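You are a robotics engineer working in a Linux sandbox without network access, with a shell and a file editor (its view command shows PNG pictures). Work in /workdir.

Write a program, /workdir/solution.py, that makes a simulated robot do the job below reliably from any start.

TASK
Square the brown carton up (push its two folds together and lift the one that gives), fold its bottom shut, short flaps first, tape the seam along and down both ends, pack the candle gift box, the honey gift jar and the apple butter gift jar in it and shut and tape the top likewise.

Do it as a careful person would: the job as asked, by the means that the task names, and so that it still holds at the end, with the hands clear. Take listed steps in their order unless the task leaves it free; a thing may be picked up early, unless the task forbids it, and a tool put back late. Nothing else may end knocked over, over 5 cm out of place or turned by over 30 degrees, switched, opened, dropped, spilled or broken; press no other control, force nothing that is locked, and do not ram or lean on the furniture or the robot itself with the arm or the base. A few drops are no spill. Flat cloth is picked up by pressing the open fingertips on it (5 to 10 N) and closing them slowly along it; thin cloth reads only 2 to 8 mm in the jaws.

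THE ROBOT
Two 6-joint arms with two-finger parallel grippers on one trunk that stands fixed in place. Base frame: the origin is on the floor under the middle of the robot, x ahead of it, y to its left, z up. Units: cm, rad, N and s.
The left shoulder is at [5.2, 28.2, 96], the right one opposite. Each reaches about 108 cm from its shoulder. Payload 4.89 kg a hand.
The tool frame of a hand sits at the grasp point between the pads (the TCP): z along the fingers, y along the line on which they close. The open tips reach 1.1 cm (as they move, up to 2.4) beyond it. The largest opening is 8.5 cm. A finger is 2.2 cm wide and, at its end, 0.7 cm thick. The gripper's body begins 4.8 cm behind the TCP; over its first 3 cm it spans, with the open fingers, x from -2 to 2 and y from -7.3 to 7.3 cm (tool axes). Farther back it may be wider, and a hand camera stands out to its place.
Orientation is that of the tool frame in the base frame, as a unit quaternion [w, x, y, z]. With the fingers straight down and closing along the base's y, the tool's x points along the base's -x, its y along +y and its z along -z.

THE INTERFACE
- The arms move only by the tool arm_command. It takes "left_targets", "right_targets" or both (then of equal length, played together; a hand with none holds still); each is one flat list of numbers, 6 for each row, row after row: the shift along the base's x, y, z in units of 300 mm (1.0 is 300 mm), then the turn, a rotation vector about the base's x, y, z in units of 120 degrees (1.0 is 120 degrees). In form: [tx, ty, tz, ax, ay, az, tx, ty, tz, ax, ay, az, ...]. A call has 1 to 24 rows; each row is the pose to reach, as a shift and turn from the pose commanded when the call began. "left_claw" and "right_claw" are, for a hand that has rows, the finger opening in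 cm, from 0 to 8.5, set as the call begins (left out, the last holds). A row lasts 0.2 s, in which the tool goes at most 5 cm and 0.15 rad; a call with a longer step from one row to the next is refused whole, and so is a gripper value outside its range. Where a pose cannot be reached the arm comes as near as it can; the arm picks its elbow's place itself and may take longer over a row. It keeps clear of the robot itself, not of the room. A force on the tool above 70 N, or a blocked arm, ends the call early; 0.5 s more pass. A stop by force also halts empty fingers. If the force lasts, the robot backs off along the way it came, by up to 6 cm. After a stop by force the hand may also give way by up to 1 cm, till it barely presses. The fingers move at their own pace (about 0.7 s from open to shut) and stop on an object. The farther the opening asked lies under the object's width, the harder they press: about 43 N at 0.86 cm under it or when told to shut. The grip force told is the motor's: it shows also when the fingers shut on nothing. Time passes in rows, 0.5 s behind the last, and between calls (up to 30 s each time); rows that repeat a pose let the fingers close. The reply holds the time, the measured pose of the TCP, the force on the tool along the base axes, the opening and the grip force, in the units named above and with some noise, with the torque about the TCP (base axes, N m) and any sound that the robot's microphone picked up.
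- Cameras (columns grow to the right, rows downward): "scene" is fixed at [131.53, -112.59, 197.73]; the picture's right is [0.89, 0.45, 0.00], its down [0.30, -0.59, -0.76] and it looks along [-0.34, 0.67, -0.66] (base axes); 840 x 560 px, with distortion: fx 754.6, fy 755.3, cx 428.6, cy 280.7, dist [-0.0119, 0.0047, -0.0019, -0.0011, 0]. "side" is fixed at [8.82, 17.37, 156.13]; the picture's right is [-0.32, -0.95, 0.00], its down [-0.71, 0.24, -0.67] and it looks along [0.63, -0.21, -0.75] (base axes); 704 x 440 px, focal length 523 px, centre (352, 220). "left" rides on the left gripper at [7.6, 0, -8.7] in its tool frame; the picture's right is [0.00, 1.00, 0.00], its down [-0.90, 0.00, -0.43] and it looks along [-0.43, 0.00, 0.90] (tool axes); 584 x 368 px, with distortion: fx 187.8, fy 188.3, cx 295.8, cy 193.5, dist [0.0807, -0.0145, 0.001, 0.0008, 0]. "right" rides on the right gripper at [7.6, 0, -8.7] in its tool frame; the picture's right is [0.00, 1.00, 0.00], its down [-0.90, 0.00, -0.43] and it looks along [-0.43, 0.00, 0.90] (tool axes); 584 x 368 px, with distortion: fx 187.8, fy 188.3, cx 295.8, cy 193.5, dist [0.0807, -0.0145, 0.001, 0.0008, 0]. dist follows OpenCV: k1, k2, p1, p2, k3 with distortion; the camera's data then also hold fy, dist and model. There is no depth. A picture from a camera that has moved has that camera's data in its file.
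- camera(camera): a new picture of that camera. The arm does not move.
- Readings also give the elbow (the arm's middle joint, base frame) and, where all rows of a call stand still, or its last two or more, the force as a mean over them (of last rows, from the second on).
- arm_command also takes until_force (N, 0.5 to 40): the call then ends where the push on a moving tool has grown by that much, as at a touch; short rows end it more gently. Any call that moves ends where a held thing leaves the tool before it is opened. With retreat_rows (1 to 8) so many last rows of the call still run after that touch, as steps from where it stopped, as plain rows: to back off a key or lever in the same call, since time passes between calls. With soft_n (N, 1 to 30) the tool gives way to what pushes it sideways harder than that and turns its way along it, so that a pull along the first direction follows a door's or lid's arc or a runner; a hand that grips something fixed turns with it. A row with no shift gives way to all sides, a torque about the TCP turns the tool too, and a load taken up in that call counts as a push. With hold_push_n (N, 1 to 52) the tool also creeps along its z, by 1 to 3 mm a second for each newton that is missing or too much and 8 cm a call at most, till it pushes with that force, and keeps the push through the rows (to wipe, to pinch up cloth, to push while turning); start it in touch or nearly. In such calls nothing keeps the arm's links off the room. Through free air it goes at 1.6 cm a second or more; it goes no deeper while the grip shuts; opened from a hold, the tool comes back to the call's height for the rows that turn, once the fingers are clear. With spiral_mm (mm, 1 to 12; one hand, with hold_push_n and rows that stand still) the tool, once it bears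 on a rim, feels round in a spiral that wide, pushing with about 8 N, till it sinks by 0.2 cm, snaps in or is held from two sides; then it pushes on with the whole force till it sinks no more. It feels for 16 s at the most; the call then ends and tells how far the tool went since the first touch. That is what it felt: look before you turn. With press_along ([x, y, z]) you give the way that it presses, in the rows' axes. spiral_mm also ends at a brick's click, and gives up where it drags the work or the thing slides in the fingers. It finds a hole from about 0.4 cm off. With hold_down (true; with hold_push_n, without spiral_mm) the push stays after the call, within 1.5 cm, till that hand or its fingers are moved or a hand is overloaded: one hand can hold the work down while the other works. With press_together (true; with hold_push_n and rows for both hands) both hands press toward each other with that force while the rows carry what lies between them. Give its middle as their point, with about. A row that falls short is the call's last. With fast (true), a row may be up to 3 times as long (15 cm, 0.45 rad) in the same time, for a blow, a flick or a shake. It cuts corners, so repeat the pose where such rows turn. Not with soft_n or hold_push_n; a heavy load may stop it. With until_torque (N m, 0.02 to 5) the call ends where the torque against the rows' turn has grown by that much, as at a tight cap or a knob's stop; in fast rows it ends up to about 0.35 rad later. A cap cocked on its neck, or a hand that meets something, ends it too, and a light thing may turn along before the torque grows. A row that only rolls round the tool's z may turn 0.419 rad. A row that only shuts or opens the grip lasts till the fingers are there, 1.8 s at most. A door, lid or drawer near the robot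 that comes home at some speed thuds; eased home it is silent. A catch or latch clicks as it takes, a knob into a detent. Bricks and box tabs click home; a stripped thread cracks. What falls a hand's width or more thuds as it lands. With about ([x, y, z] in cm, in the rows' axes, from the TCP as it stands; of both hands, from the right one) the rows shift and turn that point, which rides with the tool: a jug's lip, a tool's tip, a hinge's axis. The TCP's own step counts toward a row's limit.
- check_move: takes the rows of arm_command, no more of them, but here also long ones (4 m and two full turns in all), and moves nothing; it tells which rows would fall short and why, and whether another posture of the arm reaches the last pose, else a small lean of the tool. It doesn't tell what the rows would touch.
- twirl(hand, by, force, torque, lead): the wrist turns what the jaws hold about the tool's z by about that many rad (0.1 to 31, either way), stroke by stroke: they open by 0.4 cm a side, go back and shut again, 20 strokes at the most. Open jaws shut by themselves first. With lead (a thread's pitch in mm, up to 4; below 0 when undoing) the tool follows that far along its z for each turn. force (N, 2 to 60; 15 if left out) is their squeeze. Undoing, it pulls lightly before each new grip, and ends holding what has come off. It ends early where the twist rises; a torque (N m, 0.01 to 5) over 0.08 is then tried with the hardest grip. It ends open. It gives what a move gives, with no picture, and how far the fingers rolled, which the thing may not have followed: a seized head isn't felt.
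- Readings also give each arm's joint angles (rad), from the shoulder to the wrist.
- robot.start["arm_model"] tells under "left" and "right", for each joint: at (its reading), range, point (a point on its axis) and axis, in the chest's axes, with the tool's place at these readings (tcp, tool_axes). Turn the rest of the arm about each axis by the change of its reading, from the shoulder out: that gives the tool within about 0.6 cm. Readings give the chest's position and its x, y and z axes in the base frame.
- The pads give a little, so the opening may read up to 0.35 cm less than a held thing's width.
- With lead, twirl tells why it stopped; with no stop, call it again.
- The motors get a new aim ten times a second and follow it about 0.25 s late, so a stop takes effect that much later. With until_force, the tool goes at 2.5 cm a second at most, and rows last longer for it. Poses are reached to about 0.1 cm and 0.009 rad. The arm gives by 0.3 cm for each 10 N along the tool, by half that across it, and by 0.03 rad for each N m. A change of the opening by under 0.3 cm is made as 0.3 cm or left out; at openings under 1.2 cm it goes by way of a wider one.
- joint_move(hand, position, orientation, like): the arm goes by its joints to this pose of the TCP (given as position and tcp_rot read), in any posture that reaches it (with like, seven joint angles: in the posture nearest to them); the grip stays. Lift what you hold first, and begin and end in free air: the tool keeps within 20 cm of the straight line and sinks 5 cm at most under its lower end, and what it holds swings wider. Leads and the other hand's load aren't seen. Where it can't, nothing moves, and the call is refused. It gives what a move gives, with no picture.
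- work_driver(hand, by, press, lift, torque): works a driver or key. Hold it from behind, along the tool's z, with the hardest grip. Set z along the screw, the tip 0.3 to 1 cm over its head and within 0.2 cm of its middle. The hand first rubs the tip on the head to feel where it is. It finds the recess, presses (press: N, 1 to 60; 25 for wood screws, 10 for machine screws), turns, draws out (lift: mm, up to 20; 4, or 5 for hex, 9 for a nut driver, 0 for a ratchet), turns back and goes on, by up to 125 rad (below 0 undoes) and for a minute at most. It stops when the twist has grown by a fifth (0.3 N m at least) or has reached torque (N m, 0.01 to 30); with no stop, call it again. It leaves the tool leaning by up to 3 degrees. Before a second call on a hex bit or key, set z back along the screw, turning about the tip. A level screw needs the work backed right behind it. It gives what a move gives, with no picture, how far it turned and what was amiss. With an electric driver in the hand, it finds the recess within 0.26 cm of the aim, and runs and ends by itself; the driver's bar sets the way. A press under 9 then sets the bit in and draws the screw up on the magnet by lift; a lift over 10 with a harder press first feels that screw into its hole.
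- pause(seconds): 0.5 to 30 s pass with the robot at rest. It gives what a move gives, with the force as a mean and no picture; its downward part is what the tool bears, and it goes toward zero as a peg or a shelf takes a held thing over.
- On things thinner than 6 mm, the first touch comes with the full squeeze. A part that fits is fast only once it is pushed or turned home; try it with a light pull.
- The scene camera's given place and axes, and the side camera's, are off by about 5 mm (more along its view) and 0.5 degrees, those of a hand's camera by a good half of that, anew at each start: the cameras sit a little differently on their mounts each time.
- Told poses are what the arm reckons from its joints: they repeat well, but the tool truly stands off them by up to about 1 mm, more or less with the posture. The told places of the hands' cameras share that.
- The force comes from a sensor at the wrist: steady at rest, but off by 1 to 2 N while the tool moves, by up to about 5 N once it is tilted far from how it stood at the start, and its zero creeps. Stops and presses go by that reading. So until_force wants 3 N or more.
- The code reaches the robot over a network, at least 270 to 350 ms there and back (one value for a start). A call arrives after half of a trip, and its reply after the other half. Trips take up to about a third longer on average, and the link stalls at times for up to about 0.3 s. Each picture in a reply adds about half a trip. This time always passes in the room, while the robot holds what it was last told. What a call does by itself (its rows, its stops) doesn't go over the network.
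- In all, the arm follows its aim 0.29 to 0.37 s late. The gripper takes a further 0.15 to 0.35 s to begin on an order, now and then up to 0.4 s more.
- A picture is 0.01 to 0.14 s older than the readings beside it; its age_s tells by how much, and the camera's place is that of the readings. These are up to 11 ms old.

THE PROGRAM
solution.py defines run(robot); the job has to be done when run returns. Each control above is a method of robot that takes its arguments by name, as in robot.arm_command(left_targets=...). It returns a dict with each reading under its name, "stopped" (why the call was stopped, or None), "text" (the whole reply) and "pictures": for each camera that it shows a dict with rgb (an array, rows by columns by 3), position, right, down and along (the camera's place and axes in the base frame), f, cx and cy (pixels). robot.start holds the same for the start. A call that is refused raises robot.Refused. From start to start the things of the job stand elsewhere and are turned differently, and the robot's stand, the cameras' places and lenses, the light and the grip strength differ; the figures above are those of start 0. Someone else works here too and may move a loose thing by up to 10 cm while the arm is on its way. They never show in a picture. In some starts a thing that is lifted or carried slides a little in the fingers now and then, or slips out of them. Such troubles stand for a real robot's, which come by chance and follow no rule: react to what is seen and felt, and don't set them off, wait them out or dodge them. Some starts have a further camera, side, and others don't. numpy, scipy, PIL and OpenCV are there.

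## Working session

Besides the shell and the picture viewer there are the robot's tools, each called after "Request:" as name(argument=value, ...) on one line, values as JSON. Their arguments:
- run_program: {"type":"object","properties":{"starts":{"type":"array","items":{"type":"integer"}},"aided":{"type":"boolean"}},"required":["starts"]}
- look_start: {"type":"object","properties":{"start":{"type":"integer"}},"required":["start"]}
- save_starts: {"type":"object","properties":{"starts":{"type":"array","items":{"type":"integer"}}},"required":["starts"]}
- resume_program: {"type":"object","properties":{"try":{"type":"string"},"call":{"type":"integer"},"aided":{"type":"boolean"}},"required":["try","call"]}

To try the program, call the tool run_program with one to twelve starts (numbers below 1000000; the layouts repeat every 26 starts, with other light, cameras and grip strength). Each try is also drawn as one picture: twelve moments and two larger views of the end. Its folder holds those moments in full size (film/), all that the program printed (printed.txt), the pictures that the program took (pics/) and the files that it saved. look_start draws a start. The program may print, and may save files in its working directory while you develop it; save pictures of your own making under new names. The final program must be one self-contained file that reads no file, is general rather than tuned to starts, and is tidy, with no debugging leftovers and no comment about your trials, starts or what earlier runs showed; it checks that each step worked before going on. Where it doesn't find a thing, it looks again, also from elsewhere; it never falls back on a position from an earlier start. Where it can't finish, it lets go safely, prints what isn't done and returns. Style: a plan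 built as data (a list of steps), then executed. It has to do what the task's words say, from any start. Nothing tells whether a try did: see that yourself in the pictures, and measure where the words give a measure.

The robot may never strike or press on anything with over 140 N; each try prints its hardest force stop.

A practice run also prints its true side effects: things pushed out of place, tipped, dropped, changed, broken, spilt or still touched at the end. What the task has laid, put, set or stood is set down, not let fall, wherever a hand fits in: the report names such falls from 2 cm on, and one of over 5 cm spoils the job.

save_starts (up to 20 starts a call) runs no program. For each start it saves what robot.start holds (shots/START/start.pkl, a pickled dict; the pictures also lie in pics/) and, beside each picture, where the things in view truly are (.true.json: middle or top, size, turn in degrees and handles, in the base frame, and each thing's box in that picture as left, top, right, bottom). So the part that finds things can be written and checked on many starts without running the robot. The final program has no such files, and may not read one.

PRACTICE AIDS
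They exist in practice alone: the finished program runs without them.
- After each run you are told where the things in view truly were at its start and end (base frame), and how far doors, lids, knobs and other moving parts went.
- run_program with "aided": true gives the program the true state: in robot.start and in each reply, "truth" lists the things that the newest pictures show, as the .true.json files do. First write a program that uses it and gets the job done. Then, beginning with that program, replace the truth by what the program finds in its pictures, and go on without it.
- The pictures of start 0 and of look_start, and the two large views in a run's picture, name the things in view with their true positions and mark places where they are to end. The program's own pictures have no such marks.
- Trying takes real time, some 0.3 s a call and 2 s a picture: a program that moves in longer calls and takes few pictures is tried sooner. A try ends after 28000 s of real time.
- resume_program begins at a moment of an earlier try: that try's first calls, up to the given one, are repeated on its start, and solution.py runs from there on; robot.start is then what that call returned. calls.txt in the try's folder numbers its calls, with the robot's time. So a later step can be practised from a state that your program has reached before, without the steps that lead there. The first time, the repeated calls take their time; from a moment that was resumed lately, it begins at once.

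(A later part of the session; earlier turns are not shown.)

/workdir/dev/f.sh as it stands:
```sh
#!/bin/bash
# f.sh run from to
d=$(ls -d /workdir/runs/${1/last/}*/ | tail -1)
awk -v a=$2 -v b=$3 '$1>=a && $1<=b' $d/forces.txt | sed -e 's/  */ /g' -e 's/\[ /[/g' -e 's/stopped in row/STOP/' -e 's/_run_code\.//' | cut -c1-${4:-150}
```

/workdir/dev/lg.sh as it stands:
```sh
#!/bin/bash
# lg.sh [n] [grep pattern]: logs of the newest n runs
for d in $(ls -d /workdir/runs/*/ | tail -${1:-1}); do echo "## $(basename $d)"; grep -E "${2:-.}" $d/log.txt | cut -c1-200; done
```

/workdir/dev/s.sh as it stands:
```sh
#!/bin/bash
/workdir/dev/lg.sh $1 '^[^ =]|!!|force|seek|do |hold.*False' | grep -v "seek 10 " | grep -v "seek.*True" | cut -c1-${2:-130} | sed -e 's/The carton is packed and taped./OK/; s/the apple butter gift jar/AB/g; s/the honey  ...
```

Request:
run_program(starts=[30,39,41,44,48,49,50,51,56,65])

```text
start 30: the program ran to its end; ended at 1324 s after 472 calls; force stops 0; side effects: none; picture: runs/071_start30/film.png
truly, at the start (base frame, cm): brown carton middle [38.5, -50.5, 74.2], turned -88.0 degrees; candle gift box middle [45.9, -13.2, 75.6], turned -161.0 degrees; brown carton inside top [33.5, -50.7, 81.8], turned -88.0 degrees; honey gift jar middle [47.9, -29.1, 77.0], turned 128.0 degrees; apple butter gift jar middle [35.1, -27.9, 77.0], turned 146.0 degrees; brown carton left top flap middle [47.4, -46.7, 74.8], turned to 0.0 degrees (shut 90.0, open 0.0); brown carton left wall middle [38.4, -47.0, 74.8], turned to 2.0 degrees (shut 90.0, open 0.0); brown carton front top flap middle [47.9, -50.2, 74.2], turned to 0.0 degrees (shut 90.0, open 0.0); brown carton left bottom flap middle [29.4, -47.4, 74.8], turned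 to 0.0 degrees (shut 90.0, open 0.0); brown carton front bottom flap middle [29.1, -50.9, 74.2], turned to 0.0 degrees (shut 90.0, open 0.0); brown carton back top flap middle [48.4, -65.2, 75.1], turned to 0.0 degrees (shut 90.0, open 0.0); brown carton back wall middle [39.0, -65.5, 75.1], turned to 178.0 degrees (shut 90.0, open 0.0); brown carton right top flap middle [48.1, -68.7, 74.4], turned to -0.0 degrees (shut 90.0, open 0.0); brown carton right wall middle [39.2, -69.0, 74.4], turned to 2.0 degrees (shut 90.0, open 0.0); brown carton back bottom flap middle [29.7, -65.9, 75.1], turned to 0.0 degrees (shut 90.0, open 0.0); brown carton right bottom flap middle [30.2, -69.4, 74.4], turned to -0.0 degrees (shut 90.0, open 0.0)
truly, at the end (base frame, cm): brown carton middle [63.6, -9.2, 79.7], turned -51.0 degrees; candle gift box middle [61.6, -18.3, 76.3], turned -138.0 degrees; brown carton inside top [57.6, -14.0, 74.8], turned -51.0 degrees; honey gift jar middle [59.9, -11.4, 77.4], turned -149.0 degrees; apple butter gift jar middle [54.7, -16.0, 77.4], turned -10.0 degrees; brown carton right top flap middle [62.3, -20.0, 84.9], turned to 90.0 degrees (shut 90.0, open 0.0); brown carton back top flap middle [55.0, -16.8, 85.3], turned to 90.0 degrees (shut 90.0, open 0.0); brown carton right wall middle [64.8, -22.9, 79.7], turned to 87.7 degrees (shut 90.0, open 0.0); brown carton back wall middle [52.0, -19.2, 79.7], turned to 92.3 degrees (shut 90.0, open 0.0); brown carton front top flap middle [60.6, -11.6, 85.3], turned to 90.3 degrees (shut 90.0, open 0.0); leaflet middle [74.7, -66.3, 87.3], turned -81.0 degrees; brown carton left top flap middle [53.3, -8.4, 84.9], turned to 90.9 degrees (shut 90.0, open 0.0); brown carton back bottom flap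 middle [55.0, -16.8, 74.2], turned to 90.0 degrees (shut 90.0, open 0.0)
truly, parts that move: brown carton left top flap turns from 90 (shut) to 0 (open) degrees: 0 at the start, 0 to 149.8 on the way, 90.9 at the end; brown carton left wall turns from 90 (shut) to 0 (open) degrees: 2 at the start, 2 to 133.2 on the way, 87.7 at the end; brown carton front top flap turns from 90 (shut) to 0 (open) degrees: 0 at the start, -80.1 to 90.3 on the way, 90.3 at the end; brown carton left bottom flap turns from 90 (shut) to 0 (open) degrees: 0 at the start, 0 to 149.9 on the way, 89.7 at the end; brown carton front bottom flap turns from 90 (shut) to 0 (open) degrees: 0 at the start, -1.5 to 90.4 on the way, 90 at the end; brown carton back top flap turns from 90 (shut) to 0 (open) degrees: 0 at the start, -78.8 to 90.3 on the way, 90 at the end; brown carton back wall turns from 90 (shut) to 0 (open) degrees: 178 at the start, 46.8 to 178 on the way, 92.3 at the end; brown carton right top flap turns from 90 (shut) to 0 (open) degrees: -0 at the start, -0 to 148.3 on the way, 90 at the end

start 39: the program ran to its end; ended at 1348 s after 479 calls; force stops 0; side effects: none; picture: runs/071_start39/film.png
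truly, at the start (base frame, cm): brown carton middle [36.3, -54.7, 74.2], turned -90.0 degrees; candle gift box middle [60.2, -21.0, 75.6], turned -92.0 degrees; brown carton inside top [31.3, -54.7, 81.8], turned -90.0 degrees; honey gift jar middle [47.4, -32.5, 77.0], turned 12.0 degrees; apple butter gift jar middle [38.7, -28.5, 77.0], turned 140.0 degrees; brown carton left wall middle [36.3, -51.2, 74.8], turned to 2.0 degrees (shut 90.0, open 0.0); brown carton left top flap middle [45.3, -51.2, 74.8], turned to 0.0 degrees (shut 90.0, open 0.0); brown carton front top flap middle [45.7, -54.8, 74.2], turned to 0.0 degrees (shut 90.0, open 0.0); brown carton left bottom flap middle [27.3, -51.2, 74.8], turned to 0.0 degrees (shut 90.0, open 0.0); brown carton back wall middle [36.2, -69.7, 75.1], turned to 178.0 degrees (shut 90.0, open 0.0); brown carton front bottom flap middle [26.9, -54.7, 74.2], turned to 0.0 degrees (shut 90.0, open 0.0); brown carton back top flap middle [45.6, -69.8, 75.1], turned to 0.0 degrees (shut 90.0, open 0.0); brown carton back bottom flap middle [26.9, -69.7, 75.1], turned to 0.0 degrees (shut 90.0, open 0.0); brown carton right wall middle [36.2, -73.3, 74.4], turned to 2.0 degrees (shut 90.0, open 0.0); brown carton right top flap middle [45.2, -73.3, 74.4], turned to -0.0 degrees (shut 90.0, open 0.0); brown carton right bottom flap middle [27.2, -73.2, 74.4], turned to -0.0 degrees (shut 90.0, open 0.0)
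truly, at the end (base frame, cm): brown carton middle [60.8, -12.4, 79.7], turned -57.0 degrees; candle gift box middle [57.5, -21.2, 76.3], turned -144.0 degrees; brown carton inside top [54.4, -16.6, 74.8], turned -57.0 degrees; honey gift jar middle [56.4, -14.3, 77.4], turned 95.0 degrees; apple butter gift jar middle [51.2, -18.0, 77.4], turned 9.0 degrees; brown carton right top flap middle [58.4, -22.9, 84.9], turned to 90.0 degrees (shut 90.0, open 0.0); brown carton back top flap middle [51.3, -18.9, 85.3], turned to 90.3 degrees (shut 90.0, open 0.0); brown carton right wall middle [60.6, -26.1, 79.7], turned to 89.0 degrees (shut 90.0, open 0.0); brown carton front top flap middle [57.6, -14.5, 85.3], turned to 90.3 degrees (shut 90.0, open 0.0); brown carton back wall middle [48.1, -21.0, 79.7], turned to 91.0 degrees (shut 90.0, open 0.0); brown carton left top flap middle [50.4, -10.5, 84.8], turned to 91.4 degrees (shut 90.0, open 0.0); brown carton back bottom flap middle [51.3, -18.9, 74.2], turned to 90.0 degrees (shut 90.0, open 0.0); brown carton front bottom flap middle [57.6, -14.5, 74.2], turned to 90.0 degrees (shut 90.0, open 0.0)
truly, parts that move: brown carton left wall turns from 90 (shut) to 0 (open) degrees: 2 at the start, 2 to 134 on the way, 89 at the end; brown carton left top flap turns from 90 (shut) to 0 (open) degrees: 0 at the start, 0 to 150.6 on the way, 91.4 at the end; brown carton front top flap turns from 90 (shut) to 0 (open) degrees: 0 at the start, -80.4 to 90.3 on the way, 90.3 at the end; brown carton left bottom flap turns from 90 (shut) to 0 (open) degrees: 0 at the start, 0 to 144.9 on the way, 89.7 at the end; brown carton back wall turns from 90 (shut) to 0 (open) degrees: 178 at the start, 46 to 178 on the way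, 91 at the end; brown carton front bottom flap turns from 90 (shut) to 0 (open) degrees: 0 at the start, 0 to 90.3 on the way, 90 at the end; brown carton back top flap turns from 90 (shut) to 0 (open) degrees: 0 at the start, -79.6 to 90.3 on the way, 90.3 at the end; brown carton back bottom flap turns from 90 (shut) to 0 (open) degrees: 0 at the start, 0 to 90.3 on the way, 90 at the end

start 41: the program ran to its end; ended at 1174 s after 443 calls; force stops 0; side effects: none; picture: runs/071_start41/film.png
truly, at the start (base frame, cm): brown carton middle [76.9, 4.9, 74.2], turned -40.0 degrees; candle gift box middle [61.6, 18.7, 75.6], turned 27.0 degrees; brown carton inside top [73.7, 1.1, 81.8], turned -40.0 degrees; honey gift jar middle [51.9, 1.9, 77.0], turned -176.0 degrees; apple butter gift jar middle [51.0, 13.4, 77.0], turned -29.0 degrees; brown carton back bottom flap middle [82.3, -12.0, 75.1], turned to 0.0 degrees (shut 90.0, open 0.0); brown carton front bottom flap middle [70.9, -2.3, 74.2], turned to 0.0 degrees (shut 90.0, open 0.0); brown carton left bottom flap middle [68.4, 0.3, 74.8], turned to 0.0 degrees (shut 90.0, open 0.0); brown carton left top flap middle [80.0, 14.0, 74.8], turned to 0.0 degrees (shut 90.0, open 0.0); brown carton right bottom flap middle [85.3, -13.9, 74.4], turned to -0.0 degrees (shut 90.0, open 0.0); brown carton front top flap middle [82.9, 12.1, 74.2], turned to 0.0 degrees (shut 90.0, open 0.0); brown carton left wall middle [74.2, 7.1, 74.8], turned to 2.0 degrees (shut 90.0, open 0.0)
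truly, at the end (base frame, cm): brown carton middle [71.9, -0.8, 79.7], turned -48.0 degrees; candle gift box middle [70.2, -10.5, 76.3], turned -137.0 degrees; brown carton inside top [66.2, -6.0, 74.8], turned -48.0 degrees; honey gift jar middle [68.1, -3.5, 77.4], turned -138.0 degrees; apple butter gift jar middle [63.3, -7.9, 77.4], turned -127.0 degrees; brown carton back top flap middle [63.5, -8.7, 85.3], turned to 89.9 degrees (shut 90.0, open 0.0); brown carton right top flap middle [71.2, -11.5, 84.9], turned to 89.7 degrees (shut 90.0, open 0.0); brown carton back wall middle [60.6, -11.3, 79.7], turned to 90.7 degrees (shut 90.0, open 0.0); brown carton right wall middle [73.8, -14.3, 79.7], turned to 89.3 degrees (shut 90.0, open 0.0)
truly, parts that move: brown carton back bottom flap turns from 90 (shut) to 0 (open) degrees: 0 at the start, 0 to 90.3 on the way, 90 at the end; brown carton front bottom flap turns from 90 (shut) to 0 (open) degrees: 0 at the start, 0 to 90.3 on the way, 90 at the end; brown carton left bottom flap turns from 90 (shut) to 0 (open) degrees: 0 at the start, 0 to 155.5 on the way, 91.5 at the end; brown carton left top flap turns from 90 (shut) to 0 (open) degrees: 0 at the start, 0 to 149.2 on the way, 90.5 at the end; brown carton right bottom flap turns from 90 (shut) to 0 (open) degrees: -0 at the start, -0.1 to 144.4 on the way, 89.7 at the end; brown carton front top flap turns from 90 (shut) to 0 (open) degrees: 0 at the start, -80.1 to 90.3 on the way, 90 at the end; brown carton left wall turns from 90 (shut) to 0 (open) degrees: 2 at the start, 2 to 134.3 on the way, 89.3 at the end; brown carton right wall turns from 90 (shut) to 0 (open) degrees: 2 at the start, 2 to 134.3 on the way, 89.3 at the end

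start 44: the program ran to its end; ended at 1290 s after 488 calls; force stops 0; side effects: none; picture: runs/071_start44/film.png
truly, at the start (base frame, cm): brown carton middle [72.0, -9.8, 74.2], turned -39.0 degrees; candle gift box middle [52.3, 15.0, 75.6], turned 80.0 degrees; brown carton inside top [68.8, -13.6, 81.8], turned -39.0 degrees; honey gift jar middle [37.5, 8.6, 77.0], turned 74.0 degrees; apple butter gift jar middle [46.7, 2.0, 77.0], turned -151.0 degrees; brown carton back bottom flap middle [77.6, -26.5, 75.1], turned to 0.0 degrees (shut 90.0, open 0.0); brown carton front bottom flap middle [66.0, -17.0, 74.2], turned to 0.0 degrees (shut 90.0, open 0.0); brown carton back wall middle [83.6, -19.3, 75.1], turned to 178.0 degrees (shut 90.0, open 0.0); brown carton left bottom flap middle [63.6, -14.5, 74.8], turned to 0.0 degrees (shut 90.0, open 0.0); brown carton left wall middle [69.3, -7.5, 74.8], turned to 2.0 degrees (shut 90.0, open 0.0); brown carton back top flap middle [89.5, -12.0, 75.1], turned to 0.0 degrees (shut 90.0, open 0.0); brown carton left top flap middle [75.0, -0.6, 74.8], turned to 0.0 degrees (shut 90.0, open 0.0); brown carton front top flap middle [77.9, -2.5, 74.2], turned to 0.0 degrees (shut 90.0, open 0.0)
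truly, at the end (base frame, cm): brown carton middle [70.5, -4.5, 79.7], turned -47.0 degrees; candle gift box middle [68.6, -14.3, 76.3], turned -135.0 degrees; honey gift jar middle [66.9, -7.2, 77.4], turned 136.0 degrees; apple butter gift jar middle [62.2, -11.6, 77.4], turned 111.0 degrees; brown carton back top flap middle [62.2, -12.5, 85.3], turned to 89.8 degrees (shut 90.0, open 0.0); brown carton right top flap middle [69.9, -15.2, 84.9], turned to 90.6 degrees (shut 90.0, open 0.0); brown carton back wall middle [59.3, -15.1, 79.7], turned to 90.5 degrees (shut 90.0, open 0.0); brown carton right wall middle [72.5, -18.0, 79.7], turned to 89.5 degrees (shut 90.0, open 0.0); brown carton front top flap middle [67.7, -7.1, 85.3], turned to 89.7 degrees (shut 90.0, open 0.0); brown carton left top flap middle [60.0, -4.4, 84.9], turned to 89.9 degrees (shut 90.0, open 0.0)
truly, parts that move: brown carton back bottom flap turns from 90 (shut) to 0 (open) degrees: 0 at the start, 0 to 90.4 on the way, 90 at the end; brown carton front bottom flap turns from 90 (shut) to 0 (open) degrees: 0 at the start, 0 to 90.4 on the way, 90 at the end; brown carton back wall turns from 90 (shut) to 0 (open) degrees: 178 at the start, 47.1 to 178 on the way, 90.5 at the end; brown carton left bottom flap turns from 90 (shut) to 0 (open) degrees: 0 at the start, 0 to 149.3 on the way, 89.7 at the end; brown carton left wall turns from 90 (shut) to 0 (open) degrees: 2 at the start, 2 to 132.9 on the way, 89.5 at the end; brown carton back top flap turns from 90 (shut) to 0 (open) degrees: 0 at the start, -78.4 to 90.3 on the way, 89.8 at the end; brown carton left top flap turns from 90 (shut) to 0 (open) degrees: 0 at the start, 0 to 148.2 on the way, 89.9 at the end; brown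 carton front top flap turns from 90 (shut) to 0 (open) degrees: 0 at the start, -80.5 to 90.3 on the way, 89.7 at the end

start 48: the program ran to its end; ended at 1140 s after 436 calls; force stops 0; side effects: none; picture: runs/071_start48/film.png
truly, at the start (base frame, cm): brown carton middle [80.0, -13.8, 74.2], turned -50.0 degrees; candle gift box middle [68.2, 12.0, 75.6], turned -73.0 degrees; brown carton inside top [76.1, -17.0, 81.8], turned -50.0 degrees; honey gift jar middle [60.7, 3.6, 77.0], turned 127.0 degrees; apple butter gift jar middle [50.9, 4.9, 77.0], turned -138.0 degrees; brown carton back bottom flap middle [82.3, -31.4, 75.1], turned to 0.0 degrees (shut 90.0, open 0.0); brown carton right bottom flap middle [84.9, -33.8, 74.4], turned to -0.0 degrees (shut 90.0, open 0.0); brown carton front bottom flap middle [72.7, -19.8, 74.2], turned to 0.0 degrees (shut 90.0, open 0.0); brown carton left bottom flap middle [70.8, -16.9, 74.8], turned to 0.0 degrees (shut 90.0, open 0.0); brown carton back wall middle [89.5, -25.4, 75.1], turned to 178.0 degrees (shut 90.0, open 0.0); brown carton right wall middle [91.8, -28.1, 74.4], turned to 2.0 degrees (shut 90.0, open 0.0); brown carton left wall middle [77.7, -11.1, 74.8], turned to 2.0 degrees (shut 90.0, open 0.0)
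truly, at the end (base frame, cm): brown carton middle [70.5, -4.5, 79.7], turned -49.0 degrees; candle gift box middle [68.7, -14.1, 76.3], turned -138.0 degrees; brown carton inside top [64.7, -9.5, 74.8], turned -49.0 degrees; honey gift jar middle [67.1, -6.7, 77.4], turned -172.0 degrees; apple butter gift jar middle [61.8, -11.1, 77.4], turned 102.0 degrees; brown carton back top flap middle [62.0, -12.2, 85.3], turned to 90.0 degrees (shut 90.0, open 0.0); brown carton right top flap middle [69.5, -15.2, 84.9], turned to 89.7 degrees (shut 90.0, open 0.0); brown carton back wall middle [59.1, -14.7, 79.7], turned to 91.3 degrees (shut 90.0, open 0.0); brown carton right wall middle [72.1, -18.1, 79.7], turned to 88.7 degrees (shut 90.0, open 0.0); brown carton front top flap middle [67.6, -7.0, 85.3], turned to 90.0 degrees (shut 90.0, open 0.0); brown carton left top flap middle [60.0, -3.9, 84.8], turned to 91.6 degrees (shut 90.0, open 0.0)
truly, parts that move: brown carton back bottom flap turns from 90 (shut) to 0 (open) degrees: 0 at the start, 0 to 90.3 on the way, 90 at the end; brown carton right bottom flap turns from 90 (shut) to 0 (open) degrees: -0 at the start, -0.1 to 155 on the way, 89.7 at the end; brown carton front bottom flap turns from 90 (shut) to 0 (open) degrees: 0 at the start, 0 to 90.3 on the way, 90 at the end; brown carton left bottom flap turns from 90 (shut) to 0 (open) degrees: 0 at the start, 0 to 145.1 on the way, 89.7 at the end; brown carton back wall turns from 90 (shut) to 0 (open) degrees: 178 at the start, 46.9 to 178 on the way, 91.3 at the end; brown carton right wall turns from 90 (shut) to 0 (open) degrees: 2 at the start, 2 to 133.1 on the way, 88.7 at the end; brown carton left wall turns from 90 (shut) to 0 (open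) degrees: 2 at the start, 2 to 133.1 on the way, 88.7 at the end; brown carton right top flap turns from 90 (shut) to 0 (open) degrees: -0 at the start, -0 to 146.9 on the way, 89.7 at the end

start 49: the program ran to its end; ended at 1132 s after 426 calls; force stops 0; side effects: none; picture: runs/071_start49/film.png
truly, at the start (base frame, cm): brown carton middle [72.6, -6.7, 74.2], turned -49.0 degrees; candle gift box middle [44.9, 8.8, 75.6], turned 90.0 degrees; brown carton inside top [68.9, -10.0, 81.8], turned -49.0 degrees; honey gift jar middle [60.3, 10.5, 77.0], turned 102.0 degrees; apple butter gift jar middle [39.0, 19.6, 77.0], turned -152.0 degrees; brown carton back bottom flap middle [75.5, -24.1, 75.1], turned to 0.0 degrees (shut 90.0, open 0.0); brown carton right bottom flap middle [78.1, -26.5, 74.4], turned to -0.0 degrees (shut 90.0, open 0.0); brown carton back wall middle [82.5, -17.9, 75.1], turned to 178.0 degrees (shut 90.0, open 0.0); brown carton right wall middle [84.9, -20.6, 74.4], turned to 2.0 degrees (shut 90.0, open 0.0); brown carton front bottom flap middle [65.6, -12.9, 74.2], turned to 0.0 degrees (shut 90.0, open 0.0); brown carton left bottom flap middle [63.6, -10.0, 74.8], turned to 0.0 degrees (shut 90.0, open 0.0); leaflet middle [93.1, 18.7, 87.3], turned -45.0 degrees; brown carton back top flap middle [89.6, -11.7, 75.1], turned to 0.0 degrees (shut 90.0, open 0.0); brown carton left wall middle [70.3, -4.1, 74.8], turned to 2.0 degrees (shut 90.0, open 0.0); brown carton right top flap middle [91.6, -14.6, 74.4], turned to -0.0 degrees (shut 90.0, open 0.0); brown carton left top flap middle [77.1, 1.9, 74.8], turned to 0.0 degrees (shut 90.0, open 0.0)
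truly, at the end (base frame, cm): brown carton middle [70.9, -4.2, 79.7], turned -45.0 degrees; candle gift box middle [69.8, -13.7, 76.3], turned -134.0 degrees; brown carton inside top [65.5, -9.6, 74.8], turned -45.0 degrees; honey gift jar middle [67.6, -6.7, 77.4], turned 170.0 degrees; apple butter gift jar middle [63.1, -11.4, 77.4], turned 93.0 degrees; brown carton back top flap middle [62.8, -12.5, 85.3], turned to 90.1 degrees (shut 90.0, open 0.0); brown carton right top flap middle [70.7, -14.9, 84.8], turned to 91.6 degrees (shut 90.0, open 0.0); brown carton back wall middle [60.1, -15.1, 79.7], turned to 90.5 degrees (shut 90.0, open 0.0); brown carton right wall middle [73.4, -17.6, 79.7], turned to 89.5 degrees (shut 90.0, open 0.0); brown carton front top flap middle [68.2, -6.9, 85.3], turned to 90.2 degrees (shut 90.0, open 0.0); brown carton left top flap middle [60.3, -4.5, 84.9], turned to 89.9 degrees (shut 90.0, open 0.0)
truly, parts that move: brown carton back bottom flap turns from 90 (shut) to 0 (open) degrees: 0 at the start, 0 to 90.3 on the way, 90 at the end; brown carton right bottom flap turns from 90 (shut) to 0 (open) degrees: -0 at the start, -0.1 to 154.9 on the way, 89.7 at the end; brown carton back wall turns from 90 (shut) to 0 (open) degrees: 178 at the start, 46 to 178 on the way, 90.5 at the end; brown carton right wall turns from 90 (shut) to 0 (open) degrees: 2 at the start, 2 to 134 on the way, 89.5 at the end; brown carton front bottom flap turns from 90 (shut) to 0 (open) degrees: 0 at the start, 0 to 90.3 on the way, 90 at the end; brown carton left bottom flap turns from 90 (shut) to 0 (open) degrees: 0 at the start, 0 to 145.4 on the way, 89.7 at the end; brown carton back top flap turns from 90 (shut) to 0 (open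) degrees: 0 at the start, -79.3 to 90.3 on the way, 90.1 at the end; brown carton left wall turns from 90 (shut) to 0 (open) degrees: 2 at the start, 2 to 134 on the way, 89.5 at the end

start 50: the program ran to its end; ended at 1325 s after 490 calls; force stops 0; side effects: none; picture: runs/071_start50/film.png
truly, at the start (base frame, cm): brown carton middle [79.3, -6.2, 74.2], turned -57.0 degrees; candle gift box middle [67.3, 25.5, 75.6], turned -64.0 degrees; brown carton inside top [75.1, -9.0, 81.8], turned -57.0 degrees; honey gift jar middle [65.3, 5.5, 77.0], turned 136.0 degrees; apple butter gift jar middle [52.3, 13.8, 77.0], turned -91.0 degrees; brown carton back bottom flap middle [79.6, -23.9, 75.1], turned to 0.0 degrees (shut 90.0, open 0.0); brown carton front bottom flap middle [71.4, -11.4, 74.2], turned to 0.0 degrees (shut 90.0, open 0.0); brown carton right bottom flap middle [81.8, -26.7, 74.4], turned to -0.0 degrees (shut 90.0, open 0.0); brown carton left bottom flap middle [69.8, -8.2, 74.8], turned to 0.0 degrees (shut 90.0, open 0.0); brown carton back wall middle [87.5, -18.8, 75.1], turned to 178.0 degrees (shut 90.0, open 0.0); brown carton right wall middle [89.4, -21.8, 74.4], turned to 2.0 degrees (shut 90.0, open 0.0); brown carton left wall middle [77.4, -3.3, 74.8], turned to 2.0 degrees (shut 90.0, open 0.0)
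truly, at the end (base frame, cm): brown carton middle [73.5, 0.8, 79.7], turned -46.0 degrees; candle gift box middle [72.3, -8.8, 76.3], turned 47.0 degrees; brown carton inside top [68.0, -4.6, 74.8], turned -46.0 degrees; honey gift jar middle [70.0, -1.8, 77.4], turned -159.0 degrees; apple butter gift jar middle [65.3, -7.0, 77.4], turned 154.0 degrees; brown carton back top flap middle [65.0, -7.1, 85.3], turned to 89.4 degrees (shut 90.0, open 0.0); brown carton back wall middle [62.3, -9.8, 79.7], turned to 89.1 degrees (shut 90.0, open 0.0); brown carton right top flap middle [73.1, -9.7, 84.7], turned to 93.9 degrees (shut 90.0, open 0.0)
truly, parts that move: brown carton back bottom flap turns from 90 (shut) to 0 (open) degrees: 0 at the start, -0.4 to 90.4 on the way, 90 at the end; brown carton front bottom flap turns from 90 (shut) to 0 (open) degrees: 0 at the start, -0.6 to 90.4 on the way, 90 at the end; brown carton right bottom flap turns from 90 (shut) to 0 (open) degrees: -0 at the start, -0 to 149.7 on the way, 89.7 at the end; brown carton left bottom flap turns from 90 (shut) to 0 (open) degrees: 0 at the start, 0 to 150.6 on the way, 89.7 at the end; brown carton back wall turns from 90 (shut) to 0 (open) degrees: 178 at the start, 48.3 to 178 on the way, 89.1 at the end; brown carton right wall turns from 90 (shut) to 0 (open) degrees: 2 at the start, 2 to 131.7 on the way, 90.9 at the end; brown carton left wall turns from 90 (shut) to 0 (open) degrees: 2 at the start, 2 to 131.7 on the way, 90.9 at the end; brown carton right top flap turns from 90 (shut) to 0 (open) degrees: -0 at the start, -0 to 154.5 on the way, 93.9 at the end

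start 51: the program ran to its end; ended at 475 s after 174 calls; force stops 0; side effects: none; picture: runs/071_start51/film.png
truly, at the start (base frame, cm): brown carton middle [82.4, -13.8, 74.2], turned -56.0 degrees; candle gift box middle [82.5, 15.8, 75.6], turned -37.0 degrees; brown carton inside top [78.3, -16.5, 81.8], turned -56.0 degrees; honey gift jar middle [63.2, -3.2, 77.0], turned -34.0 degrees; apple butter gift jar middle [66.0, 6.6, 77.0], turned -51.0 degrees; brown carton back bottom flap middle [83.1, -31.4, 75.1], turned to 0.0 degrees (shut 90.0, open 0.0); brown carton right bottom flap middle [85.4, -34.1, 74.4], turned to -0.0 degrees (shut 90.0, open 0.0); brown carton front bottom flap middle [74.6, -19.0, 74.2], turned to 0.0 degrees (shut 90.0, open 0.0); brown carton left bottom flap middle [73.0, -15.9, 74.8], turned to 0.0 degrees (shut 90.0, open 0.0); brown carton back wall middle [90.8, -26.1, 75.1], turned to 178.0 degrees (shut 90.0, open 0.0)
truly, at the end (base frame, cm): brown carton middle [60.4, -12.3, 87.1], turned -47.0 degrees; candle gift box middle [80.4, 24.0, 75.6], turned 0.0 degrees; brown carton inside top [66.0, -7.0, 92.1], turned -47.0 degrees; honey gift jar middle [40.4, 15.9, 77.0], turned -34.0 degrees; apple butter gift jar middle [62.4, 22.0, 77.0], turned -91.0 degrees; red tape gun middle [122.0, -32.0, 76.9], turned 80.0 degrees; brown carton right wall middle [73.8, -15.2, 87.1], turned to 88.6 degrees (shut 90.0, open 0.0); brown carton right bottom flap middle [71.2, -12.4, 92.4], turned to 88.7 degrees (shut 90.0, open 0.0)
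truly, parts that move: brown carton back bottom flap turns from 90 (shut) to 0 (open) degrees: 0 at the start, 0 to 90.3 on the way, 53.3 at the end; brown carton right bottom flap turns from 90 (shut) to 0 (open) degrees: -0 at the start, -0.1 to 146.1 on the way, 88.7 at the end; brown carton front bottom flap turns from 90 (shut) to 0 (open) degrees: 0 at the start, 0 to 90.3 on the way, 53.3 at the end; brown carton left bottom flap turns from 90 (shut) to 0 (open) degrees: 0 at the start, 0 to 155.2 on the way, 94.3 at the end; brown carton back wall turns from 90 (shut) to 0 (open) degrees: 178 at the start, 46.4 to 178 on the way, 91.4 at the end; brown carton right wall turns from 90 (shut) to 0 (open) degrees: 2 at the start, 2 to 133.6 on the way, 88.6 at the end; brown carton right top flap turns from 90 (shut) to 0 (open) degrees: -0 at the start, -0 to -0 on the way, 0 at the end; brown carton back top flap turns from 90 (shut) to 0 (open) degrees: 0 at the start, 0 to 0.3 on the way, 0.1 at the end

start 56: the program ran to its end; ended at 1259 s after 463 calls; force stops 0; side effects: none; picture: runs/071_start56/film.png
truly, at the start (base frame, cm): brown carton middle [38.5, -50.6, 74.2], turned -88.0 degrees; candle gift box middle [45.9, -13.2, 75.6], turned -161.0 degrees; brown carton inside top [33.5, -50.7, 81.8], turned -88.0 degrees; honey gift jar middle [47.9, -29.1, 77.0], turned 128.0 degrees; apple butter gift jar middle [35.1, -28.0, 77.0], turned 146.0 degrees; brown carton left wall middle [38.3, -47.0, 74.8], turned to 2.0 degrees (shut 90.0, open 0.0); brown carton front bottom flap middle [29.1, -50.9, 74.2], turned to 0.0 degrees (shut 90.0, open 0.0); brown carton left bottom flap middle [29.4, -47.4, 74.8],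 turned to 0.0 degrees (shut 90.0, open 0.0); brown carton back wall middle [39.0, -65.5, 75.1], turned to 178.0 degrees (shut 90.0, open 0.0); brown carton back bottom flap middle [29.6, -65.9, 75.1], turned to 0.0 degrees (shut 90.0, open 0.0); brown carton left top flap middle [47.3, -46.7, 74.8], turned to 0.0 degrees (shut 90.0, open 0.0); brown carton front top flap middle [47.9, -50.2, 74.2], turned to 0.0 degrees (shut 90.0, open 0.0); brown carton right wall middle [39.1, -69.1, 74.4], turned to 2.0 degrees (shut 90.0, open 0.0); brown carton back top flap middle [48.4, -65.2, 75.1], turned to 0.0 degrees (shut 90.0, open 0.0); brown carton right bottom flap middle [30.1, -69.4, 74.4], turned to -0.0 degrees (shut 90.0, open 0.0); brown carton right top flap middle [48.1, -68.7, 74.4], turned to -0.0 degrees (shut 90.0, open 0.0)
truly, at the end (base frame, cm): brown carton middle [57.5, -7.8, 79.7], turned -55.0 degrees; candle gift box middle [54.8, -17.1, 76.3], turned -144.0 degrees; brown carton inside top [51.1, -12.2, 74.8], turned -55.0 degrees; honey gift jar middle [54.0, -9.6, 77.4], turned 162.0 degrees; apple butter gift jar middle [48.3, -13.4, 77.4], turned 59.0 degrees; brown carton right top flap middle [55.4, -18.4, 84.9], turned to 90.3 degrees (shut 90.0, open 0.0); brown carton right wall middle [57.6, -21.6, 79.7], turned to 88.7 degrees (shut 90.0, open 0.0); brown carton back top flap middle [48.1, -14.7, 85.3], turned to 90.1 degrees (shut 90.0, open 0.0); brown carton back wall middle [45.0, -16.8, 79.7], turned to 91.3 degrees (shut 90.0, open 0.0); brown carton front top flap middle [54.3, -10.0, 85.3], turned to 90.2 degrees (shut 90.0, open 0.0); leaflet middle [74.6, -66.4, 87.3], turned -81.0 degrees; brown carton left top flap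 middle [47.1, -6.2, 84.8], turned to 91.8 degrees (shut 90.0, open 0.0); brown carton back bottom flap middle [48.1, -14.7, 74.2], turned to 90.0 degrees (shut 90.0, open 0.0)
truly, parts that move: brown carton left wall turns from 90 (shut) to 0 (open) degrees: 2 at the start, 2 to 133.2 on the way, 88.7 at the end; brown carton front bottom flap turns from 90 (shut) to 0 (open) degrees: 0 at the start, 0 to 90.4 on the way, 90 at the end; brown carton left bottom flap turns from 90 (shut) to 0 (open) degrees: 0 at the start, 0 to 147.1 on the way, 89.7 at the end; brown carton back wall turns from 90 (shut) to 0 (open) degrees: 178 at the start, 46.8 to 178 on the way, 91.3 at the end; brown carton back bottom flap turns from 90 (shut) to 0 (open) degrees: 0 at the start, 0 to 90.4 on the way, 90 at the end; brown carton left top flap turns from 90 (shut) to 0 (open) degrees: 0 at the start, 0 to 151.2 on the way, 91.8 at the end; brown carton front top flap turns from 90 (shut) to 0 (open) degrees: 0 at the start, -80.5 to 90.3 on the way, 90.2 at the end; brown carton right wall turns from 90 (shut) to 0 (open) degrees: 2 at the start, 2 to 133.2 on the way, 88.7 at the end

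start 65: the program ran to its end; ended at 1331 s after 469 calls; force stops 0; side effects: none; picture: runs/071_start65/film.png
truly, at the start (base frame, cm): brown carton middle [36.3, -54.7, 74.2], turned -90.0 degrees; candle gift box middle [60.2, -21.0, 75.6], turned -92.0 degrees; brown carton inside top [31.3, -54.7, 81.8], turned -90.0 degrees; honey gift jar middle [47.4, -32.5, 77.0], turned 12.0 degrees; apple butter gift jar middle [38.7, -28.5, 77.0], turned 140.0 degrees; brown carton left wall middle [36.3, -51.2, 74.8], turned to 2.0 degrees (shut 90.0, open 0.0); brown carton left top flap middle [45.3, -51.2, 74.8], turned to 0.0 degrees (shut 90.0, open 0.0); brown carton left bottom flap middle [27.3, -51.2, 74.8], turned to 0.0 degrees (shut 90.0, open 0.0); brown carton front top flap middle [45.7, -54.8, 74.2], turned to 0.0 degrees (shut 90.0, open 0.0); brown carton front bottom flap middle [26.9, -54.7, 74.2], turned to 0.0 degrees (shut 90.0, open 0.0); brown carton back wall middle [36.2, -69.7, 75.1], turned to 178.0 degrees (shut 90.0, open 0.0); brown carton back top flap middle [45.6, -69.8, 75.1], turned to 0.0 degrees (shut 90.0, open 0.0); brown carton back bottom flap middle [26.9, -69.7, 75.1], turned to 0.0 degrees (shut 90.0, open 0.0); brown carton right wall middle [36.2, -73.3, 74.4], turned to 2.0 degrees (shut 90.0, open 0.0); brown carton right top flap middle [45.2, -73.3, 74.4], turned to -0.0 degrees (shut 90.0, open 0.0); brown carton right bottom flap middle [27.2, -73.2, 74.4], turned to -0.0 degrees (shut 90.0, open 0.0)
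truly, at the end (base frame, cm): brown carton middle [65.0, -10.7, 79.7], turned -54.0 degrees; candle gift box middle [62.4, -19.9, 76.3], turned -142.0 degrees; brown carton inside top [58.8, -15.3, 74.8], turned -54.0 degrees; honey gift jar middle [61.4, -12.5, 77.4], turned 109.0 degrees; apple butter gift jar middle [56.2, -16.4, 77.4], turned 37.0 degrees; brown carton right top flap middle [63.2, -21.3, 84.9], turned to 90.1 degrees (shut 90.0, open 0.0); brown carton back top flap middle [55.8, -17.7, 85.3], turned to 90.2 degrees (shut 90.0, open 0.0); brown carton right wall middle [65.5, -24.3, 79.7], turned to 89.2 degrees (shut 90.0, open 0.0); brown carton back wall middle [52.8, -20.0, 79.7], turned to 90.8 degrees (shut 90.0, open 0.0); brown carton front top flap middle [61.9, -13.0, 85.3], turned to 90.3 degrees (shut 90.0, open 0.0); brown carton left top flap middle [54.5, -9.4, 84.8], turned to 91.8 degrees (shut 90.0, open 0.0); brown carton back bottom flap middle [55.8, -17.7, 74.2], turned to 90.0 degrees (shut 90.0, open 0.0)
truly, parts that move: brown carton left wall turns from 90 (shut) to 0 (open) degrees: 2 at the start, 2 to 133.7 on the way, 89.2 at the end; brown carton left top flap turns from 90 (shut) to 0 (open) degrees: 0 at the start, 0 to 151.3 on the way, 91.8 at the end; brown carton left bottom flap turns from 90 (shut) to 0 (open) degrees: 0 at the start, 0 to 150.1 on the way, 89.7 at the end; brown carton front top flap turns from 90 (shut) to 0 (open) degrees: 0 at the start, -80.4 to 90.3 on the way, 90.3 at the end; brown carton front bottom flap turns from 90 (shut) to 0 (open) degrees: 0 at the start, 0 to 90.4 on the way, 90 at the end; brown carton back wall turns from 90 (shut) to 0 (open) degrees: 178 at the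 start, 46.3 to 178 on the way, 90.8 at the end; brown carton back top flap turns from 90 (shut) to 0 (open) degrees: 0 at the start, -79.1 to 90.3 on the way, 90.2 at the end; brown carton back bottom flap turns from 90 (shut) to 0 (open) degrees: 0 at the start, 0 to 90.4 on the way, 90 at the end
```

```bash
cd /workdir; dev/s.sh 10; dev/lg.sh 10 '   tape' | tr '\n' ' ' | sed 's/## /\n/g; s/   */ /g'; cp -r src src_071
```

```text
071_start30 | !! 419 lay_strip.along_seam ['SLIP z 15 33'] | OK 
071_start39 | !! 93 slide_once.rise ['left hand out of reach, approached as far as the arm can: row 3 (row 3: joint 3 at its end (1 is at the | square the carton: a pose was out of reach | !! 454 lay_strip.down_near_end ['heard: snap, rip, snap, rip'] | OK 
071_start41 | OK 
071_start44 | !! 183 tape.lay_strip ['SLIP z 30 40', 'heard: thud'] | tape the bottom: the tape gun slip right hand | do 197 drag | do 217 drag | do 230 flip | OK 
071_start48 | OK 
071_start49 | OK 
071_start50 | clear the way: CA moved | !! 87 square.open_up ['SLIP z 2 5'] | do 139 drag | hold 382 [-5.7 0.1 1.8] pitch 0.1 False | tape the top: the tape gun has slid too far in the fingers | hold 389 [-5.8 0. 1.8] pitch -11.0 False | OK 
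071_start51 | do 137 drag | tape the bottom: the tape gun is out of reach | do 146 drag | tape the bottom: the tape gun is out of reach | do 155 drag | tape the bottom: the tape gun is out of reach | do 164 drag | tape the bottom: the tape gun is out of reach | do 173 drag | tape the bottom: the tape gun is out of reach | Not done: tape the bottom; lay the carton on its side; stand it on its bottom; spread the long top flaps; pack CA 
071_start56 | !! 138 attempt2.fold_long_flaps ['SLIP z 23 23'] | OK 
071_start65 | OK 

071_start30 tape 0.26 [0.02 0.02] tape 0.53 [0.72 0.45] tape 0.38 [0.05 0.04] tape 0.55 [0.58 0.47] 
071_start39 tape 0.28 [0.01 0. ] tape 0.42 [0.72 0.4 ] tape 0.4 [0.01 0.02] tape 0.51 [0.58 0.48] 
071_start41 tape 0.37 [0.02 0.03] tape 0.54 [0.5 0.46] tape 0.29 [0.03 0.01] tape 0.52 [0.49 0.52] 
071_start44 tape 0.3 [0.03 0.01] tape 0.56 [0.5 0.59] tape 0.32 [0.02 0.01] tape 0.52 [0.57 0.64] 
071_start48 tape 0.33 [0.02 0.01] tape 0.52 [0.42 0.64] tape 0.26 [0.02 0. ] tape 0.46 [0.46 0.6 ] 
071_start49 tape 0.41 [0.02 0.02] tape 0.47 [0.44 0.59] tape 0.41 [0.02 0.01] tape 0.4 [0.49 0.61] 
071_start50 tape 0.33 [0.01 0.04] tape 0.5 [0.55 0.58] tape 0.37 [0. 0.01] tape 0.38 [0.02 0.01] tape 0.47 [0.55 0.58] 
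071_start51 tape 0.25 [0.03 0.01] tape 0.23 [0.03 0.01] tape 0.24 [0.03 0. ] tape 0.26 [0.04 0.02] tape 0.25 [0.04 0.01] 
071_start56 tape 0.3 [0.02 0.04] tape 0.81 [0.85 0.42] tape 0.35 [0.01 0.01] tape 0.56 [0.7 0.45] 
071_start65 tape 0.27 [0. 0.03] tape 0.69 [0.8 0.34] tape 0.37 [0.01 0.02] tape 0.77 [0.59 0.43] 
```

Request:
look_start(start=51)

```text
t: 0.0
left_position: [57.35, 15.68, 107.67]
left_tcp_rot: [0.001, 0.001, 1.0, 0.0]
left_contact_force: [0.0, 0.0, 0.0]
left_ft_torque: [0.0, 0.0, 0.0]
left_grip_width: 8.5
left_grip_force: 0.0
left_joint angles: [0.239, 0.175, 0.0, 1.55, 1.726, 1.571, 0.237]
left_elbow: [13.01, 39.61, 137.9]
right_position: [63.14, -39.13, 107.87]
right_tcp_rot: [0.0, 0.0, 1.0, 0.0]
right_contact_force: [0.0, 0.0, 0.0]
right_ft_torque: [0.0, 0.0, 0.0]
right_grip_width: 8.5
right_grip_force: 0.0
right_joint angles: [-0.187, 0.162, 0.0, 1.559, 1.721, 1.571, -0.187]
right_elbow: [12.89, -42.58, 137.89]
chest position: [0.02, 0.01, 96.0]
chest axes: [[1.0, 0.0, 0.0], [0.0, 1.0, 0.0], [0.0, 0.0, 1.0]]
pictures: runs/072_start51/pics/000_scene.png, runs/072_start51/pics/000_right.png, runs/072_start51/pics/000_left.png, runs/072_start51/pics/000_side.png
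```

View /workdir/runs/072_start51/pics/000_scene.png

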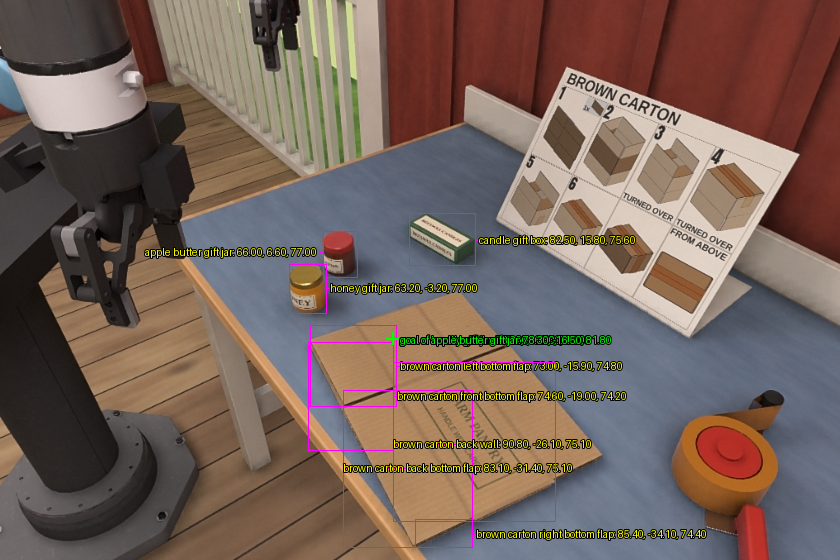

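View /workdir/runs/071_start51/film.png

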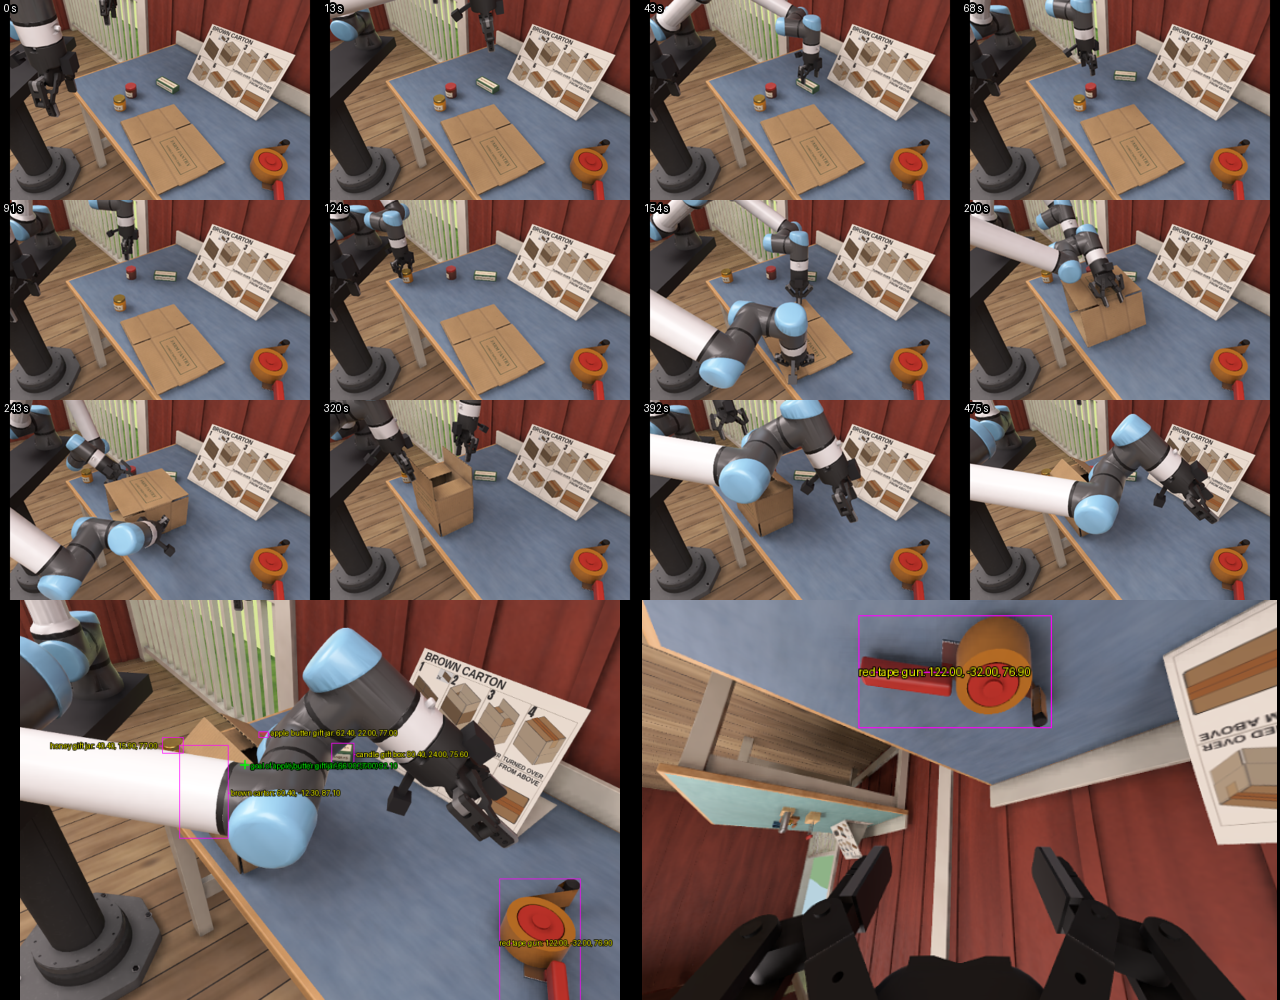

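```bash
cd /workdir; grep -n "gun\|do \|square " runs/071_start51/log.txt | head -20; dev/f.sh 071_start51 137 146
```

```text
3:   see 12 gun 121.9 -41.3 79  s536.26 
9:   square 82 -16 -54 m3.7 work 66 -7 -45 m4.2
17:== square the carton call 62 t 128
32:   see 136 gun 122.2 -41.3 78  s245.05 
33:   do 137 drag
34:tape the bottom: the tape gun is out of reach
37:   see 145 gun 122.3 -41.3 78  s245.24 
38:   do 146 drag
39:tape the bottom: the tape gun is out of reach
42:   see 154 gun 122.2 -41.3 78  s243.44 
43:   do 155 drag
44:tape the bottom: the tape gun is out of reach
47:   see 163 gun 122.2 -41.3 78  s242.82 
48:   do 164 drag
49:tape the bottom: the tape gun is out of reach
52:   see 172 gun 122.2 -41.3 78  s242.38 
53:   do 173 drag
54:tape the bottom: the tape gun is out of reach
55:Not done: tape the bottom; lay the carton on its side; stand it on its bottom; spread the long top flaps; pack the candle gift box; pack the honey gift jar; pack the apple butter gift jar; fold the short top flaps; fold the long top flaps; tape the top; leave the tape gun in order; take the hands away
137 377 make_ready.travel l [-42.6 26.6 34.1] F[0 0 0] w8.5 g0 r [48.3 12.8 20.2] F[-1 3 0] w8.5 g0 
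138 380 let_go.back_off l [-42.6 26.6 34.1] F[0 0 0] w8.5 g0 r [47.1 11.3 32. ] F[-1 3 0] w8.5 g0 
139 385 look_from.travel l [-19.4 0.2 29.9] F[0 1 0] w8.5 g0 r [18.6 -1. 30. ] F[0 0 1] w8.5 g0 
142 392 look_from.travel l [-19.4 0.1 29.9] F[-1 1 0] w8.5 g0 r [40.6 5.5 29.7] F[-1 2 0] w8.5 g0 
144 395 look_from.travel l [-19.4 0.1 29.9] F[-1 1 0] w8.5 g0 r [47.3 11.8 18.9] F[-1 3 0] w8.5 g0 
146 401 make_ready.travel l [-42.5 26.5 34. ] F[-1 0 0] w8.5 g0 r [47.3 11.8 18.9] F[0 3 0] w8.5 g0 
```

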